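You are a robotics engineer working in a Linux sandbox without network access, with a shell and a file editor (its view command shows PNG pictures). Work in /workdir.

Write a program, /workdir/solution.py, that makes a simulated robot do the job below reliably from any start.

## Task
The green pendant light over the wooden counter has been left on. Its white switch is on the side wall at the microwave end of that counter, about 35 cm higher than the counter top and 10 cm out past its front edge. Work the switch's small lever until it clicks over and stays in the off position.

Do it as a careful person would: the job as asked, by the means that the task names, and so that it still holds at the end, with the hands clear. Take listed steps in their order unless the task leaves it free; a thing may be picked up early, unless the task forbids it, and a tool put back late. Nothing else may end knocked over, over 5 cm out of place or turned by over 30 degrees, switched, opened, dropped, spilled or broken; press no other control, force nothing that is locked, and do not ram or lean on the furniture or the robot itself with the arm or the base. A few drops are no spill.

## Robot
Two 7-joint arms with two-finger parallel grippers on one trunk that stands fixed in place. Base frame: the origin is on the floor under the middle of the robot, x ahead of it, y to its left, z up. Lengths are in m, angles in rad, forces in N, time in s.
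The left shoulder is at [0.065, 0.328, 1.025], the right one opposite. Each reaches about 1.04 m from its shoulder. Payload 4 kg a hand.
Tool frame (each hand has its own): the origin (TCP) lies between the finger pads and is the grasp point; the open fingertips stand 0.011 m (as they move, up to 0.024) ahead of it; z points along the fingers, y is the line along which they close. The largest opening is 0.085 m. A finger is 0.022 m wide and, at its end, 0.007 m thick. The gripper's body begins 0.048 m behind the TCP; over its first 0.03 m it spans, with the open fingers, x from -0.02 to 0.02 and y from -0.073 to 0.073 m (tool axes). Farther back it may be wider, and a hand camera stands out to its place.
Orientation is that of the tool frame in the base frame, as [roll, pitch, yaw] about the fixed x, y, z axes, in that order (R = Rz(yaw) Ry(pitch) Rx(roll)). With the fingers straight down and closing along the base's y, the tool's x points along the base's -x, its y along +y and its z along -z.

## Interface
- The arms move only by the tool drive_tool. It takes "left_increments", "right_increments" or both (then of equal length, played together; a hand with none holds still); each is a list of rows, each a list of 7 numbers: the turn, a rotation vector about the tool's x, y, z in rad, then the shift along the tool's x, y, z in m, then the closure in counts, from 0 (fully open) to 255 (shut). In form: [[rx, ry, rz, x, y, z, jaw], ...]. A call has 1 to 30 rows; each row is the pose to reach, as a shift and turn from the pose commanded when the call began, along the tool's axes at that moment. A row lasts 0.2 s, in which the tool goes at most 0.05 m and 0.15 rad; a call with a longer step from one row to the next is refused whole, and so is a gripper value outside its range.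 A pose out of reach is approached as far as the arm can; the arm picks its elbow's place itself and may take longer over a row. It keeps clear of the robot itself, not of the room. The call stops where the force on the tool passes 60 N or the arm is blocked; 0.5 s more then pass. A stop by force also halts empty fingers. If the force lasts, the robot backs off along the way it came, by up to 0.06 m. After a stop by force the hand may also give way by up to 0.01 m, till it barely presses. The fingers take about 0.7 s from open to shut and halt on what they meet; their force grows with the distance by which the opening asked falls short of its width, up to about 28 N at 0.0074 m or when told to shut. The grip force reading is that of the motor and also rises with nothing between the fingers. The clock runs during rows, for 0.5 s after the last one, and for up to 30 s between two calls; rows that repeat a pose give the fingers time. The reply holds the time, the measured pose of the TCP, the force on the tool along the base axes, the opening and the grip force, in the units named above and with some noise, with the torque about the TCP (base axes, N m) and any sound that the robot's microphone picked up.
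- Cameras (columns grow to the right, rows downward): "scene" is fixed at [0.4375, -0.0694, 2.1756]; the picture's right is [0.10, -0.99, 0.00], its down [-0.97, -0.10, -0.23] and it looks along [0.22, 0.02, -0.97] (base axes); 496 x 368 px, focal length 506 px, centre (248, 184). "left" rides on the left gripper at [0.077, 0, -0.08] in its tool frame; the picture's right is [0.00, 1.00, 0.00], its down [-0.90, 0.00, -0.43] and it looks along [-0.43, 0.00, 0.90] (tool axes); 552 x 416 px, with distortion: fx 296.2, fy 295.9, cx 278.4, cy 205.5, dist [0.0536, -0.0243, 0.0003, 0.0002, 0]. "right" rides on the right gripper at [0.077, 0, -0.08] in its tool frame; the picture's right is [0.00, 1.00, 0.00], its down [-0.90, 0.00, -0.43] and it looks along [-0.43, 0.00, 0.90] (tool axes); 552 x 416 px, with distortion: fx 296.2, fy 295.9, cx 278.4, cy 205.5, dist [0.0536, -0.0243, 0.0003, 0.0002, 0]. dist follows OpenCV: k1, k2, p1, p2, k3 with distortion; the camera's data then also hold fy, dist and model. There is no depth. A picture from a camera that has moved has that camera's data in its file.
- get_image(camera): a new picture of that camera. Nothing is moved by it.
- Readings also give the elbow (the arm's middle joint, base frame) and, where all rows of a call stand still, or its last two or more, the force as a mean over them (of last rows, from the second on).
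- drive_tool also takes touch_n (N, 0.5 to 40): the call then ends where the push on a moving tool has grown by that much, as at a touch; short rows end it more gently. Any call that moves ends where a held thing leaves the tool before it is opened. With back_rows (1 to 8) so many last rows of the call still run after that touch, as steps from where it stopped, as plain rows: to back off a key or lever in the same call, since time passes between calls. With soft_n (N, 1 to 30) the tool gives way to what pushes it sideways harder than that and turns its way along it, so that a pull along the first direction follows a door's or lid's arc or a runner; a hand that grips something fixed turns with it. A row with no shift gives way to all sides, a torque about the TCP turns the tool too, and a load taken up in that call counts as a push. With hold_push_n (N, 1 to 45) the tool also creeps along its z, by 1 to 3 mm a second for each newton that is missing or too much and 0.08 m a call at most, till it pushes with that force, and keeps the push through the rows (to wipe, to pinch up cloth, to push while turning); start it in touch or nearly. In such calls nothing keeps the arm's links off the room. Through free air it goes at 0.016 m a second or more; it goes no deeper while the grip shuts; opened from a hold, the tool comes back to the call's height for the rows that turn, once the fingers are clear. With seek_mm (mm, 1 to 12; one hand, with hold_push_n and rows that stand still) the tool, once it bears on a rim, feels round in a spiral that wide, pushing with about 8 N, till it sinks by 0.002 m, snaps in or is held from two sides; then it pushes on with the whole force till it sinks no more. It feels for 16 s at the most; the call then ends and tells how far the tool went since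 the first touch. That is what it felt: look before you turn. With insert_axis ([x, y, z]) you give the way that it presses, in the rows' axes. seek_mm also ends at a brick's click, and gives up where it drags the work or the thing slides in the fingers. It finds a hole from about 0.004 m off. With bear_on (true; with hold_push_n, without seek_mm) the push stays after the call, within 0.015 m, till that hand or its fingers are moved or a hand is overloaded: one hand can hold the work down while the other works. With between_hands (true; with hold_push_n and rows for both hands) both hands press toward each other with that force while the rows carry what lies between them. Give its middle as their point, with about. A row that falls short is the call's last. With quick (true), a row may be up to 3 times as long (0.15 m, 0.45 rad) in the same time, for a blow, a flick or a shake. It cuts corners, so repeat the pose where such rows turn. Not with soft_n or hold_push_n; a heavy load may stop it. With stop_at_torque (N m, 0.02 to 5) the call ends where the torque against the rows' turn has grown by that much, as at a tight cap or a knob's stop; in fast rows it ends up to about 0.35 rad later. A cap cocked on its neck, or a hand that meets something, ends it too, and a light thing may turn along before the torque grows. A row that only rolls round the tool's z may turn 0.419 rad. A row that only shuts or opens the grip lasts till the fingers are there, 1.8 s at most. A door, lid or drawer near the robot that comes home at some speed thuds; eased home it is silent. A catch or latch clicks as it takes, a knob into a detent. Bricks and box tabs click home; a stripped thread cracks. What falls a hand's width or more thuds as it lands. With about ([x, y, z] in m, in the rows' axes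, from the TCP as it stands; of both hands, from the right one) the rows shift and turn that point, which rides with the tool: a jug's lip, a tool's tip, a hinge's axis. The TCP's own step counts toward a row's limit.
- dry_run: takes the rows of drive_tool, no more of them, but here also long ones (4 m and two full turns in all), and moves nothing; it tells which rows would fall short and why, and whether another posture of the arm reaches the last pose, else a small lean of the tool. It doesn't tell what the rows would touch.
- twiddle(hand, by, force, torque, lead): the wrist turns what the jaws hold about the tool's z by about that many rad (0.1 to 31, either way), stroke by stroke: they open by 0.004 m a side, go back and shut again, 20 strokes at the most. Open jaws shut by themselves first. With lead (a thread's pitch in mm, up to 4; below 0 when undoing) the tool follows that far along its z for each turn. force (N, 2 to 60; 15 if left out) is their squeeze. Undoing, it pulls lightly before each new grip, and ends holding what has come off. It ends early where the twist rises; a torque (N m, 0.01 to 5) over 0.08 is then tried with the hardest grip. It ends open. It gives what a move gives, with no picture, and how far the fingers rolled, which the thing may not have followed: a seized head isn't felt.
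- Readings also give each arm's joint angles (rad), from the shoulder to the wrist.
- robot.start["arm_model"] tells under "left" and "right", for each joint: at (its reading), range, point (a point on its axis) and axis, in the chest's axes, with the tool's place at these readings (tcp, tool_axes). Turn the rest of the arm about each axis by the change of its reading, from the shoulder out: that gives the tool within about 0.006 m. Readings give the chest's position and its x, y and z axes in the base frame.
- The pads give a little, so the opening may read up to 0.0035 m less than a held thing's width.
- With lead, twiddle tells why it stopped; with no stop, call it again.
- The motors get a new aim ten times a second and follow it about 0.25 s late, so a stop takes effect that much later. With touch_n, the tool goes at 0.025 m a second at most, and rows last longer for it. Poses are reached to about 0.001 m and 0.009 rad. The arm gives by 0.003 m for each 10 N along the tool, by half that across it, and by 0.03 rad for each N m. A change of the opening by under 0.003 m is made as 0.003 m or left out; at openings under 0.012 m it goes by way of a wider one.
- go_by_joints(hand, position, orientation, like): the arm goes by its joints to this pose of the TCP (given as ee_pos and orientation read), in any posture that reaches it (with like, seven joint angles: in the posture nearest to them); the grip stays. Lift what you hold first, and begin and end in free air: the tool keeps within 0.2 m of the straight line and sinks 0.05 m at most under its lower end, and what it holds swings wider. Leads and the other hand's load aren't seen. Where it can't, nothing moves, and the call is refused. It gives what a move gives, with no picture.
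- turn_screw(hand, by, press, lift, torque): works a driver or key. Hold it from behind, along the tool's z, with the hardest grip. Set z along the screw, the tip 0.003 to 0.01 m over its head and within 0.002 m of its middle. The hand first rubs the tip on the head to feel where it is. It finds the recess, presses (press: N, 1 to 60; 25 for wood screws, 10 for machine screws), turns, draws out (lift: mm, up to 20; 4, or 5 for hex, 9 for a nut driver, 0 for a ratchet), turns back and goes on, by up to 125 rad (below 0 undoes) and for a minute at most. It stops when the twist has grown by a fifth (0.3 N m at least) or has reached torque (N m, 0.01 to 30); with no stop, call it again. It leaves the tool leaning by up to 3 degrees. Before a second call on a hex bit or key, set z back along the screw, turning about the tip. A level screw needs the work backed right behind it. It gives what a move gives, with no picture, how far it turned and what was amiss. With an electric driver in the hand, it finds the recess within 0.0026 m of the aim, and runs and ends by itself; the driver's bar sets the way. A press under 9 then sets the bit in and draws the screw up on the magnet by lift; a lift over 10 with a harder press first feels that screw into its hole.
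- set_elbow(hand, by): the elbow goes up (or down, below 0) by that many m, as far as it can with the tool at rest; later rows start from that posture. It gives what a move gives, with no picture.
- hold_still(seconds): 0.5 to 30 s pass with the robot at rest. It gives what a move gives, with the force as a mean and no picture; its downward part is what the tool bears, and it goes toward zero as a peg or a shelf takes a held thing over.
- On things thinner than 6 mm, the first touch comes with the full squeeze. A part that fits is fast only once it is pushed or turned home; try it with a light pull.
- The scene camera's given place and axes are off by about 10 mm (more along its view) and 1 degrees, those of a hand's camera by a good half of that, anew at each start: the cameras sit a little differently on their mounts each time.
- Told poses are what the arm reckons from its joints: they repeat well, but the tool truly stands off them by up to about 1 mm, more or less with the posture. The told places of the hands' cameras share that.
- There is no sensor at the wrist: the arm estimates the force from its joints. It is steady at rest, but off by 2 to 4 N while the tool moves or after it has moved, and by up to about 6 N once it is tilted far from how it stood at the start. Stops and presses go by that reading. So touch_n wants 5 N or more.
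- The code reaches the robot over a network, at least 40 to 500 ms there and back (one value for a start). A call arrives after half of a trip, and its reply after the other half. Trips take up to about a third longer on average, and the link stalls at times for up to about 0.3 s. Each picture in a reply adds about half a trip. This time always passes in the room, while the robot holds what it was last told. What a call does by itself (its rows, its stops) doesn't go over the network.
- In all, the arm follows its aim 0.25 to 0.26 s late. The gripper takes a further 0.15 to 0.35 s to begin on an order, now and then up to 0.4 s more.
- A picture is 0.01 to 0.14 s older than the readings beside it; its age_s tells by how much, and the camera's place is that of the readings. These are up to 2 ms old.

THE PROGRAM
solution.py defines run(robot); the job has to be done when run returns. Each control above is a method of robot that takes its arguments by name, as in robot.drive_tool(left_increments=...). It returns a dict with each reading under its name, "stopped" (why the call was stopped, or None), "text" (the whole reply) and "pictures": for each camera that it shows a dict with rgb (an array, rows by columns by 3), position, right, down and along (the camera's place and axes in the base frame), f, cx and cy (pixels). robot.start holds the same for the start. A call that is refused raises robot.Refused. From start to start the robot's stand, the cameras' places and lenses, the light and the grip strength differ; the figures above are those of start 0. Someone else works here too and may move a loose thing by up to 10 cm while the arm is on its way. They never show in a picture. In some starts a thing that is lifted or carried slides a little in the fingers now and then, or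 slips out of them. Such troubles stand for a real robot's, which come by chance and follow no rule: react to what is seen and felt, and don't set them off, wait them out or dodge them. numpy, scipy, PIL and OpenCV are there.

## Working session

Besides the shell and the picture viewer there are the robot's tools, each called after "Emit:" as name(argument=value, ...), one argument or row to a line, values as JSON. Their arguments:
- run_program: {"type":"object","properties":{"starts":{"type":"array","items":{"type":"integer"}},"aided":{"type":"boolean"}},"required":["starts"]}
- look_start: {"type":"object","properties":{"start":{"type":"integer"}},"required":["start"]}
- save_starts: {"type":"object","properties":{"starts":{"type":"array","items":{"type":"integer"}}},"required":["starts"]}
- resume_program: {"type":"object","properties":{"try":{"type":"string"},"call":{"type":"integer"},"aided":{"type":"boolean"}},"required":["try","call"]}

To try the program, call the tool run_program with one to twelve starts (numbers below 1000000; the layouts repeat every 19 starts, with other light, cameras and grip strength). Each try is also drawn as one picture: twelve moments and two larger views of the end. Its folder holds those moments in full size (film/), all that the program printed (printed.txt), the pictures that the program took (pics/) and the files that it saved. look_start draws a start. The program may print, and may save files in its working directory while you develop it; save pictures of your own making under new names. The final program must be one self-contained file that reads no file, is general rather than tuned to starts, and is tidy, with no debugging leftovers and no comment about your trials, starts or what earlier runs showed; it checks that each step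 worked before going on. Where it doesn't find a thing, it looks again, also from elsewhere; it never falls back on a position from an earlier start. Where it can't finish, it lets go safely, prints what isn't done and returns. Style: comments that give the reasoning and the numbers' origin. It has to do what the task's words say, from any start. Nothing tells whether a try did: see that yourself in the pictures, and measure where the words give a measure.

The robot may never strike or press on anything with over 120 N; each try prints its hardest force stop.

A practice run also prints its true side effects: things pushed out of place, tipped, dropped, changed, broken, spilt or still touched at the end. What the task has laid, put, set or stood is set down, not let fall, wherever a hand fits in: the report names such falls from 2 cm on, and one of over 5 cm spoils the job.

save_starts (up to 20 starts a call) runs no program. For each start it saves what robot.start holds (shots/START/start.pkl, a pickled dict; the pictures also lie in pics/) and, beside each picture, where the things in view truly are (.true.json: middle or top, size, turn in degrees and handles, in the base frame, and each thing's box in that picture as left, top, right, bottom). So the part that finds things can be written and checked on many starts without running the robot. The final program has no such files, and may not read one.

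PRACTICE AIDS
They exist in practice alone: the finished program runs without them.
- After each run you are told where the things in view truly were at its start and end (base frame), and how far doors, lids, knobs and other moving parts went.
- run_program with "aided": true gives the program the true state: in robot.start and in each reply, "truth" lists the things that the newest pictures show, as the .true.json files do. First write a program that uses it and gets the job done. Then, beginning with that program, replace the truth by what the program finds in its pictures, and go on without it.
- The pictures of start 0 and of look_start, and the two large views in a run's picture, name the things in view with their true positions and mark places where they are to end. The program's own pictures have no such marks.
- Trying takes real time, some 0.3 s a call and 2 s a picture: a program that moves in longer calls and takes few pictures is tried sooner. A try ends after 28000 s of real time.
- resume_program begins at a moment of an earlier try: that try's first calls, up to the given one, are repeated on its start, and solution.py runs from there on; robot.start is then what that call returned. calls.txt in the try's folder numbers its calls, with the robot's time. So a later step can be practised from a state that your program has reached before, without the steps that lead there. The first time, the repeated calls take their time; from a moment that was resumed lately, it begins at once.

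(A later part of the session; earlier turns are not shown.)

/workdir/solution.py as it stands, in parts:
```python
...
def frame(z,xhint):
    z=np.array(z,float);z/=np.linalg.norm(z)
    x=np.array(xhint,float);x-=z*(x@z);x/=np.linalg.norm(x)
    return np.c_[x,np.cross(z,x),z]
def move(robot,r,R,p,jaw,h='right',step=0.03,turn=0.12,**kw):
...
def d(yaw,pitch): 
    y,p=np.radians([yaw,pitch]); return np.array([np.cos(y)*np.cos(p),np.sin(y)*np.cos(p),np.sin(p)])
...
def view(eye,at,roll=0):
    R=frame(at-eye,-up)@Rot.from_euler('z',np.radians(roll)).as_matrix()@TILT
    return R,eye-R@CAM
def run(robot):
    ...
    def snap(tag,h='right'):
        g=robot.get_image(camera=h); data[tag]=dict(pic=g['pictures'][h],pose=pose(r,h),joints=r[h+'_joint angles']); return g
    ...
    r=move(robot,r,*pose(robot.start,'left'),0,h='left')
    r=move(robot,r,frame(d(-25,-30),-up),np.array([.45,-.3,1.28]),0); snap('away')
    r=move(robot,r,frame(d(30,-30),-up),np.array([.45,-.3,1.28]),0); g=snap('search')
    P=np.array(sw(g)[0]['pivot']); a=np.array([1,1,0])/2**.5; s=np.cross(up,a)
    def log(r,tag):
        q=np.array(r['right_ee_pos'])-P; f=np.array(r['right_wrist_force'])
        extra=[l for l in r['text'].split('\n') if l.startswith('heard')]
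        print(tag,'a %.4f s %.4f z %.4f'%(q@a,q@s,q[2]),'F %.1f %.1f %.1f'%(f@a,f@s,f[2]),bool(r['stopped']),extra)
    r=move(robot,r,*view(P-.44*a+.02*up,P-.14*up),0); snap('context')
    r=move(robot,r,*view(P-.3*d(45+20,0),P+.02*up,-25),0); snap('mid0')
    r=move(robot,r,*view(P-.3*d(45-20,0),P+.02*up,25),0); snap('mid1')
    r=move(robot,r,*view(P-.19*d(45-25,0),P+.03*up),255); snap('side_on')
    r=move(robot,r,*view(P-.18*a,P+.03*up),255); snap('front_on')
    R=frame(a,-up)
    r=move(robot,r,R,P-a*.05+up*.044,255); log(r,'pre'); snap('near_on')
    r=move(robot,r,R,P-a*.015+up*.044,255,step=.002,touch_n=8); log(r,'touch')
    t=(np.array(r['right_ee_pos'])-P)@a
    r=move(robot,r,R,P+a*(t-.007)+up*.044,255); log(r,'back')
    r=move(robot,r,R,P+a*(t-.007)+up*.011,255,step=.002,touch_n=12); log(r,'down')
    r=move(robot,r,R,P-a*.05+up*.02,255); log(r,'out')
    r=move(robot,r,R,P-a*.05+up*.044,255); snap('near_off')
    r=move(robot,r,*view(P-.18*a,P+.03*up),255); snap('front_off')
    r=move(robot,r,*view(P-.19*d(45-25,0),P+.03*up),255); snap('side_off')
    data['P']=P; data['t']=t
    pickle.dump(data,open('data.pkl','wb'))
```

View /workdir/m.png

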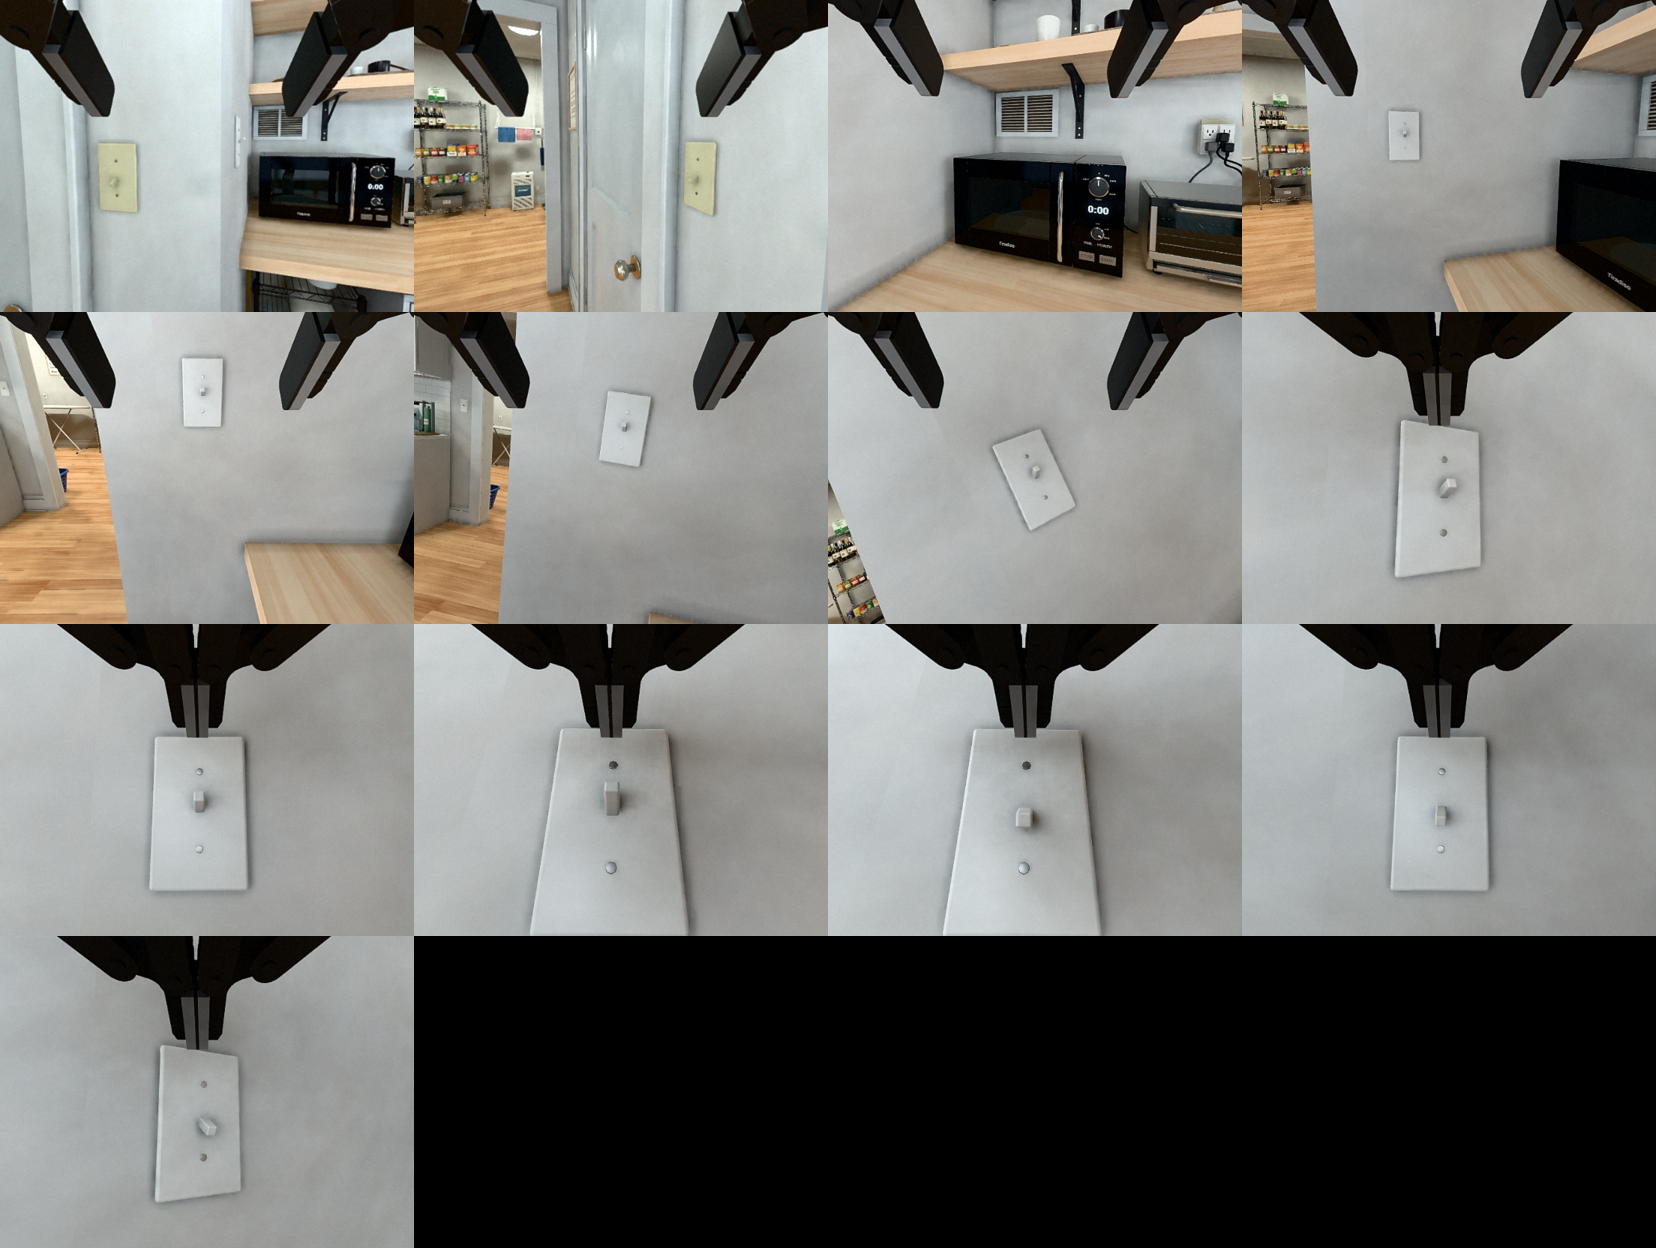

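```bash
cd /workdir; python3 - <<'EOF'
s=open('solution.py').read()
a=s.index("    r=move(robot,r,*view(P-.44*a"); b=s.index("    R=frame(a,-up)")
s=s[:a]+'''    eye=g['pictures']['right']['position']
    r=move(robot,r,*view(eye+.1*d(120,0)+.03*up,P-.14*up),0); snap('context')
    r=move(robot,r,*view(P-.29*d(45+15,0),P+.04*up,10),0); snap('mid0')
    r=move(robot,r,*view(P-.24*d(45-12,0),P+.03*up,55),0); snap('mid1')
    r=move(robot,r,*view(P-.19*a,P+.05*up),0); snap('front_on')
    r=move(robot,r,*view(P-.19*a,P+.05*up),255)
'''+s[b:]
s=s.replace("; snap('near_on')","")
a=s.index("    r=move(robot,r,R,P-a*.05+up*.044,255); snap('near_off')"); b=s.index("    data['P']")
s=s[:a]+'''    r=move(robot,r,*view(P-.19*a,P+.05*up),255); snap('front_off')
'''+s[b:]
s=s.replace("log(r,'pre')","0").replace("log(r,'back')","0").replace("log(r,'out')","0")
open('solution.py','w').write(s)
EOF
python3 -c "import cv2,scipy;print(cv2.__version__,scipy.__version__)"
```

```text
4.12.0 1.16.1
```

Emit:
run_program(
  starts=[4,5,6,7,8,10,12,15],
  aided=true,
)

```text
start 4: the program ran to its end; ended at 42 s after 25 calls; force stops 0; side effects: none; picture: runs/005_start4/film.png
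truly, at the start (base frame, m): pendant light switch middle [0.707, 0.0, 1.255], turned to 25.0 degrees (shut -25.0, open 25.0); detergent drawer middle [0.485, -0.488, 0.773], slid to 0.0 (shut 0.0, open 0.15); microwave time dial middle [0.673, -0.608, 1.136], turned to 0.0 degrees (shut 0.0, open 300.0); microwave power dial middle [0.673, -0.608, 1.026], turned to 120.0 degrees (shut 0.0, open 120.0); washer program dial middle [0.297, -0.579, 0.785], turned to 0.0 degrees (shut 0.0, open 315.0); microwave start button middle [0.662, -0.631, 0.964], slid to -0.0 (shut 0.0, open 0.002); microwave stop button middle [0.696, -0.597, 0.964], slid to -0.0 (shut 0.0, open 0.002)
truly, at the end (base frame, m): pendant light switch middle [0.707, 0.0, 1.245], turned to -24.8 degrees (shut -25.0, open 25.0); closet light switch middle [0.689, 0.291, 1.185], turned to -25.0 degrees (shut -25.0, open 25.0)
truly, parts that move: pendant light switch turns from -25 (shut) to 25 (open) degrees: 25 at the start, -24.8 to 25 on the way, -24.8 at the end; detergent drawer slides from 0 (shut) to 150 (open) mm: 0 at the start, 0 to 0 on the way, 0 at the end; microwave time dial turns from 0 (shut) to 300 (open) degrees: 0 at the start, 0 to 0 on the way, 0 at the end; microwave power dial turns from 0 (shut) to 120 (open) degrees: 120 at the start, 120 to 120 on the way, 120 at the end; washer program dial turns from 0 (shut) to 315 (open) degrees: 0 at the start, 0 to 0 on the way, 0 at the end; microwave start button slides from 0 (shut) to 2 (open) mm: -0 at the start, -0 to -0 on the way, -0 at the end; microwave stop button slides from 0 (shut) to 2 (open) mm: -0 at the start, -0 to -0 on the way, -0 at the end; closet light switch turns from -25 (shut) to 25 (open) degrees: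 -25 at the start, -25 to -25 on the way, -25 at the end
touch a -0.0276 s 0.0007 z 0.0441 F -4.0 -1.5 -0.9 True []
down a -0.0346 s 0.0008 z 0.0108 F -4.2 -0.9 -1.1 False ['heard: click']

start 5: the program ran to its end; ended at 46 s after 25 calls; force stops 0; side effects: none; picture: runs/005_start5/film.png
truly, at the start (base frame, m): pendant light switch middle [0.742, 0.035, 1.255], turned to 25.0 degrees (shut -25.0, open 25.0); closet light switch middle [0.724, 0.326, 1.185], turned to -25.0 degrees (shut -25.0, open 25.0); detergent drawer middle [0.521, -0.452, 0.773], slid to 0.0 (shut 0.0, open 0.15); washer program dial middle [0.332, -0.543, 0.785], turned to 0.0 degrees (shut 0.0, open 315.0)
truly, at the end (base frame, m): pendant light switch middle [0.742, 0.035, 1.245], turned to -25.0 degrees (shut -25.0, open 25.0); closet light switch middle [0.724, 0.326, 1.185], turned to -25.0 degrees (shut -25.0, open 25.0)
truly, parts that move: pendant light switch turns from -25 (shut) to 25 (open) degrees: 25 at the start, -25 to 25 on the way, -25 at the end; closet light switch turns from -25 (shut) to 25 (open) degrees: -25 at the start, -25 to -25 on the way, -25 at the end; detergent drawer slides from 0 (shut) to 150 (open) mm: 0 at the start, 0 to 0 on the way, 0 at the end; washer program dial turns from 0 (shut) to 315 (open) degrees: 0 at the start, 0 to 0 on the way, 0 at the end; microwave time dial turns from 0 (shut) to 300 (open) degrees: 0 at the start, 0 to 0 on the way, 0 at the end; microwave power dial turns from 0 (shut) to 120 (open) degrees: 120 at the start, 120 to 120 on the way, 120 at the end; microwave start button slides from 0 (shut) to 2 (open) mm: -0 at the start, -0 to -0 on the way, -0 at the end;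 microwave door turns from 0 (shut) to 92 (open) degrees: 0 at the start, 0 to 0 on the way, 0 at the end
short [-0.00629258 -0.00187949 -0.00055282] None
touch a -0.0281 s 0.0003 z 0.0444 F -4.1 0.7 3.9 True []
down a -0.0361 s 0.0006 z 0.0107 F -3.4 -0.6 4.5 False ['heard: click']

start 6: the program ran to its end; ended at 42 s after 25 calls; force stops 0; side effects: none; picture: runs/005_start6/film.png
truly, at the start (base frame, m): pendant light switch middle [0.778, 0.0, 1.255], turned to 25.0 degrees (shut -25.0, open 25.0); washer program dial middle [0.368, -0.579, 0.785], turned to 0.0 degrees (shut 0.0, open 315.0); detergent drawer middle [0.556, -0.488, 0.773], slid to 0.0 (shut 0.0, open 0.15)
truly, at the end (base frame, m): pendant light switch middle [0.778, 0.0, 1.245], turned to -24.9 degrees (shut -25.0, open 25.0); closet light switch middle [0.76, 0.291, 1.185], turned to -25.0 degrees (shut -25.0, open 25.0)
truly, parts that move: pendant light switch turns from -25 (shut) to 25 (open) degrees: 25 at the start, -24.9 to 25 on the way, -24.9 at the end; washer program dial turns from 0 (shut) to 315 (open) degrees: 0 at the start, 0 to 0 on the way, 0 at the end; detergent drawer slides from 0 (shut) to 150 (open) mm: 0 at the start, 0 to 0 on the way, 0 at the end; closet light switch turns from -25 (shut) to 25 (open) degrees: -25 at the start, -25 to -25 on the way, -25 at the end; microwave time dial turns from 0 (shut) to 300 (open) degrees: 0 at the start, 0 to 0 on the way, 0 at the end
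short [-0.03799258 -0.00597949 -0.00325282] None
touch a -0.0280 s 0.0010 z 0.0440 F 0.4 0.8 -1.3 True []
down a -0.0349 s -0.0004 z 0.0116 F 1.8 -1.6 -0.8 False ['heard: click']

start 7: the program ran to its end; ended at 50 s after 25 calls; force stops 0; side effects: none; picture: runs/005_start7/film.png
truly, at the start (base frame, m): pendant light switch middle [0.707, 0.0, 1.255], turned to 25.0 degrees (shut -25.0, open 25.0); closet light switch middle [0.689, 0.291, 1.185], turned to -25.0 degrees (shut -25.0, open 25.0); detergent drawer middle [0.485, -0.488, 0.773], slid to 0.0 (shut 0.0, open 0.15); microwave power dial middle [0.673, -0.608, 1.026], turned to 120.0 degrees (shut 0.0, open 120.0); washer program dial middle [0.297, -0.579, 0.785], turned to 0.0 degrees (shut 0.0, open 315.0); microwave start button middle [0.662, -0.631, 0.964], slid to -0.0 (shut 0.0, open 0.002); microwave stop button middle [0.696, -0.597, 0.964], slid to -0.0 (shut 0.0, open 0.002)
truly, at the end (base frame, m): pendant light switch middle [0.707, 0.0, 1.245], turned to -25.0 degrees (shut -25.0, open 25.0); closet light switch middle [0.689, 0.291, 1.185], turned to -25.0 degrees (shut -25.0, open 25.0)
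truly, parts that move: pendant light switch turns from -25 (shut) to 25 (open) degrees: 25 at the start, -25 to 25 on the way, -25 at the end; closet light switch turns from -25 (shut) to 25 (open) degrees: -25 at the start, -25 to -25 on the way, -25 at the end; detergent drawer slides from 0 (shut) to 150 (open) mm: 0 at the start, 0 to 0 on the way, 0 at the end; microwave power dial turns from 0 (shut) to 120 (open) degrees: 120 at the start, 120 to 120 on the way, 120 at the end; washer program dial turns from 0 (shut) to 315 (open) degrees: 0 at the start, 0 to 0 on the way, 0 at the end; microwave start button slides from 0 (shut) to 2 (open) mm: -0 at the start, -0 to -0 on the way, -0 at the end; microwave stop button slides from 0 (shut) to 2 (open) mm: -0 at the start, -0 to -0 on the way, -0 at the end; microwave time dial turns from 0 (shut) to 300 (open) degrees: 0 at the start, 0 to 0 on the way, 0 at the end
touch a -0.0276 s -0.0003 z 0.0438 F -4.5 1.1 0.7 True []
down a -0.0338 s -0.0003 z 0.0102 F -2.0 2.3 -0.1 False ['heard: click']

start 8: the program ran to its end; ended at 45 s after 25 calls; force stops 0; side effects: none; picture: runs/005_start8/film.png
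truly, at the start (base frame, m): pendant light switch middle [0.742, 0.035, 1.255], turned to 25.0 degrees (shut -25.0, open 25.0); closet light switch middle [0.724, 0.326, 1.185], turned to -25.0 degrees (shut -25.0, open 25.0); detergent drawer middle [0.521, -0.452, 0.773], slid to 0.0 (shut 0.0, open 0.15); washer program dial middle [0.332, -0.543, 0.785], turned to 0.0 degrees (shut 0.0, open 315.0); microwave power dial middle [0.709, -0.573, 1.026], turned to 120.0 degrees (shut 0.0, open 120.0); microwave start button middle [0.697, -0.595, 0.964], slid to -0.0 (shut 0.0, open 0.002)
truly, at the end (base frame, m): pendant light switch middle [0.742, 0.035, 1.245], turned to -24.8 degrees (shut -25.0, open 25.0); closet light switch middle [0.724, 0.326, 1.185], turned to -25.0 degrees (shut -25.0, open 25.0)
truly, parts that move: pendant light switch turns from -25 (shut) to 25 (open) degrees: 25 at the start, -24.8 to 25 on the way, -24.8 at the end; closet light switch turns from -25 (shut) to 25 (open) degrees: -25 at the start, -25 to -25 on the way, -25 at the end; detergent drawer slides from 0 (shut) to 150 (open) mm: 0 at the start, 0 to 0 on the way, 0 at the end; washer program dial turns from 0 (shut) to 315 (open) degrees: 0 at the start, 0 to 0 on the way, 0 at the end; microwave power dial turns from 0 (shut) to 120 (open) degrees: 120 at the start, 120 to 120 on the way, 120 at the end; microwave start button slides from 0 (shut) to 2 (open) mm: -0 at the start, -0 to -0 on the way, -0 at the end; microwave time dial turns from 0 (shut) to 300 (open) degrees: 0 at the start, 0 to 0 on the way, 0 at the end; microwave door turns from 0 (shut) to 92 (open) degrees: 0 at the start, 0 to 0 on the way, 0 at the end
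short [-0.00749258 -0.00107949 -0.00065282] None
touch a -0.0280 s -0.0003 z 0.0434 F -0.4 -0.3 -2.5 True []
down a -0.0351 s -0.0001 z 0.0107 F 0.7 0.8 -1.9 False ['heard: click']

start 10: the program ran to its end; ended at 41 s after 25 calls; force stops 0; side effects: none; picture: runs/005_start10/film.png
truly, at the start (base frame, m): pendant light switch middle [0.707, 0.0, 1.255], turned to 25.0 degrees (shut -25.0, open 25.0); detergent drawer middle [0.485, -0.488, 0.773], slid to 0.0 (shut 0.0, open 0.15); microwave time dial middle [0.673, -0.608, 1.136], turned to 0.0 degrees (shut 0.0, open 300.0); microwave power dial middle [0.673, -0.608, 1.026], turned to 120.0 degrees (shut 0.0, open 120.0); washer program dial middle [0.297, -0.579, 0.785], turned to 0.0 degrees (shut 0.0, open 315.0); microwave start button middle [0.662, -0.631, 0.964], slid to -0.0 (shut 0.0, open 0.002); microwave stop button middle [0.696, -0.597, 0.964], slid to -0.0 (shut 0.0, open 0.002)
truly, at the end (base frame, m): pendant light switch middle [0.707, 0.0, 1.245], turned to -24.9 degrees (shut -25.0, open 25.0); closet light switch middle [0.689, 0.291, 1.185], turned to -25.0 degrees (shut -25.0, open 25.0)
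truly, parts that move: pendant light switch turns from -25 (shut) to 25 (open) degrees: 25 at the start, -24.9 to 25 on the way, -24.9 at the end; detergent drawer slides from 0 (shut) to 150 (open) mm: 0 at the start, 0 to 0 on the way, 0 at the end; microwave time dial turns from 0 (shut) to 300 (open) degrees: 0 at the start, 0 to 0 on the way, 0 at the end; microwave power dial turns from 0 (shut) to 120 (open) degrees: 120 at the start, 120 to 120 on the way, 120 at the end; washer program dial turns from 0 (shut) to 315 (open) degrees: 0 at the start, 0 to 0 on the way, 0 at the end; microwave start button slides from 0 (shut) to 2 (open) mm: -0 at the start, -0 to -0 on the way, -0 at the end; microwave stop button slides from 0 (shut) to 2 (open) mm: -0 at the start, -0 to -0 on the way, -0 at the end; closet light switch turns from -25 (shut) to 25 (open) degrees: -25 at the start, -25 to -25 on the way, -25 at the end
touch a -0.0276 s -0.0010 z 0.0438 F -3.0 -2.1 2.9 True []
down a -0.0349 s -0.0011 z 0.0109 F 0.7 -0.8 3.4 False ['heard: click']

start 12: the program ran to its end; ended at 42 s after 25 calls; force stops 0; side effects: none; picture: runs/005_start12/film.png
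truly, at the start (base frame, m): pendant light switch middle [0.707, 0.0, 1.255], turned to 25.0 degrees (shut -25.0, open 25.0); detergent drawer middle [0.485, -0.488, 0.773], slid to 0.0 (shut 0.0, open 0.15); microwave power dial middle [0.673, -0.608, 1.026], turned to 120.0 degrees (shut 0.0, open 120.0); washer program dial middle [0.297, -0.579, 0.785], turned to 0.0 degrees (shut 0.0, open 315.0); microwave start button middle [0.662, -0.631, 0.964], slid to -0.0 (shut 0.0, open 0.002); microwave stop button middle [0.696, -0.597, 0.964], slid to -0.0 (shut 0.0, open 0.002)
truly, at the end (base frame, m): pendant light switch middle [0.707, 0.0, 1.245], turned to -24.9 degrees (shut -25.0, open 25.0); closet light switch middle [0.689, 0.291, 1.185], turned to -25.0 degrees (shut -25.0, open 25.0)
truly, parts that move: pendant light switch turns from -25 (shut) to 25 (open) degrees: 25 at the start, -24.9 to 25 on the way, -24.9 at the end; detergent drawer slides from 0 (shut) to 150 (open) mm: 0 at the start, 0 to 0 on the way, 0 at the end; microwave power dial turns from 0 (shut) to 120 (open) degrees: 120 at the start, 120 to 120 on the way, 120 at the end; washer program dial turns from 0 (shut) to 315 (open) degrees: 0 at the start, 0 to 0 on the way, 0 at the end; microwave start button slides from 0 (shut) to 2 (open) mm: -0 at the start, -0 to -0 on the way, -0 at the end; microwave stop button slides from 0 (shut) to 2 (open) mm: -0 at the start, -0 to -0 on the way, -0 at the end; closet light switch turns from -25 (shut) to 25 (open) degrees: -25 at the start, -25 to -25 on the way, -25 at the end; microwave time dial turns from 0 (shut) to 300 (open) degrees: 0 at the start, 0 to 0 on the way, 0 at the end
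touch a -0.0276 s -0.0001 z 0.0440 F -1.6 -1.4 2.4 True []
down a -0.0345 s 0.0001 z 0.0114 F -0.2 -0.4 2.9 False ['heard: click']

start 15: the program ran to its end; ended at 45 s after 25 calls; force stops 0; side effects: none; picture: runs/005_start15/film.png
truly, at the start (base frame, m): pendant light switch middle [0.742, 0.035, 1.255], turned to 25.0 degrees (shut -25.0, open 25.0); detergent drawer middle [0.521, -0.452, 0.773], slid to 0.0 (shut 0.0, open 0.15); washer program dial middle [0.332, -0.543, 0.785], turned to 0.0 degrees (shut 0.0, open 315.0); microwave power dial middle [0.709, -0.573, 1.026], turned to 120.0 degrees (shut 0.0, open 120.0); microwave start button middle [0.697, -0.595, 0.964], slid to -0.0 (shut 0.0, open 0.002)
truly, at the end (base frame, m): pendant light switch middle [0.742, 0.035, 1.245], turned to -25.0 degrees (shut -25.0, open 25.0); closet light switch middle [0.724, 0.326, 1.185], turned to -25.0 degrees (shut -25.0, open 25.0)
truly, parts that move: pendant light switch turns from -25 (shut) to 25 (open) degrees: 25 at the start, -25 to 25 on the way, -25 at the end; detergent drawer slides from 0 (shut) to 150 (open) mm: 0 at the start, 0 to 0 on the way, 0 at the end; washer program dial turns from 0 (shut) to 315 (open) degrees: 0 at the start, 0 to 0 on the way, 0 at the end; microwave power dial turns from 0 (shut) to 120 (open) degrees: 120 at the start, 120 to 120 on the way, 120 at the end; microwave start button slides from 0 (shut) to 2 (open) mm: -0 at the start, -0 to -0 on the way, -0 at the end; closet light switch turns from -25 (shut) to 25 (open) degrees: -25 at the start, -25 to -25 on the way, -25 at the end; microwave time dial turns from 0 (shut) to 300 (open) degrees: 0 at the start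, 0 to 0 on the way, 0 at the end; microwave door turns from 0 (shut) to 92 (open) degrees: 0 at the start, 0 to 0 on the way, 0 at the end
short [-0.00519258 -0.00157949 -0.00105282] None
touch a -0.0281 s 0.0005 z 0.0440 F -2.4 -1.3 0.8 True []
down a -0.0347 s -0.0001 z 0.0106 F -2.3 -1.1 1.9 False ['heard: click']
```

```bash
cd /workdir; python3 -c "
import pickle,numpy as np,glob
from PIL import Image
np.set_printoptions(precision=3,suppress=True)
fs=sorted(glob.glob('runs/005*/data.pkl'))
W=Image.new('RGB',(276*6,208*len(fs)))
for j,f in enumerate(fs):
    D=pickle.load(open(f,'rb'))
    for i,k in enumerate(['search','context','mid0','mid1','front_on','front_off']):
        v=D[k]
        if 'start6' in f or 'start4' in f: print(f[9:15],k,v['joints'])
        W.paste(Image.fromarray(v['pic']['rgb']).rotate(180).resize((276,208)),(276*i,208*j))
W.save('m.png')
"
```

```text
start4 search [1.871, -1.052, 0.408, 1.862, 1.171, 1.424, 2.503]
start4 context [2.002, -0.768, 0.475, 1.684, 0.941, 1.548, 2.464]
start4 mid0 [2.548, -1.354, 0.557, 1.358, 1.304, 1.34, 3.063]
start4 mid1 [2.536, -1.4, 0.717, 1.773, 1.71, 0.998, 1.766]
start4 front_on [2.587, -1.196, 0.859, 1.658, 1.796, 0.997, 2.527]
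start4 front_off [2.567, -1.173, 0.885, 1.663, 1.785, 0.967, 2.508]
start6 search [1.874, -1.051, 0.408, 1.857, 1.168, 1.429, 2.51]
start6 context [1.955, -0.745, 0.461, 1.709, 0.972, 1.524, 2.391]
start6 mid0 [2.702, -1.368, 0.387, 1.258, 1.562, 1.555, 3.061]
start6 mid1 [2.822, -1.55, 0.422, 1.534, 1.873, 1.297, 2.065]
start6 front_on [2.733, -1.304, 0.789, 1.445, 1.854, 1.056, 2.766]
start6 front_off [2.639, -1.192, 0.963, 1.44, 1.714, 0.887, 2.721]
```

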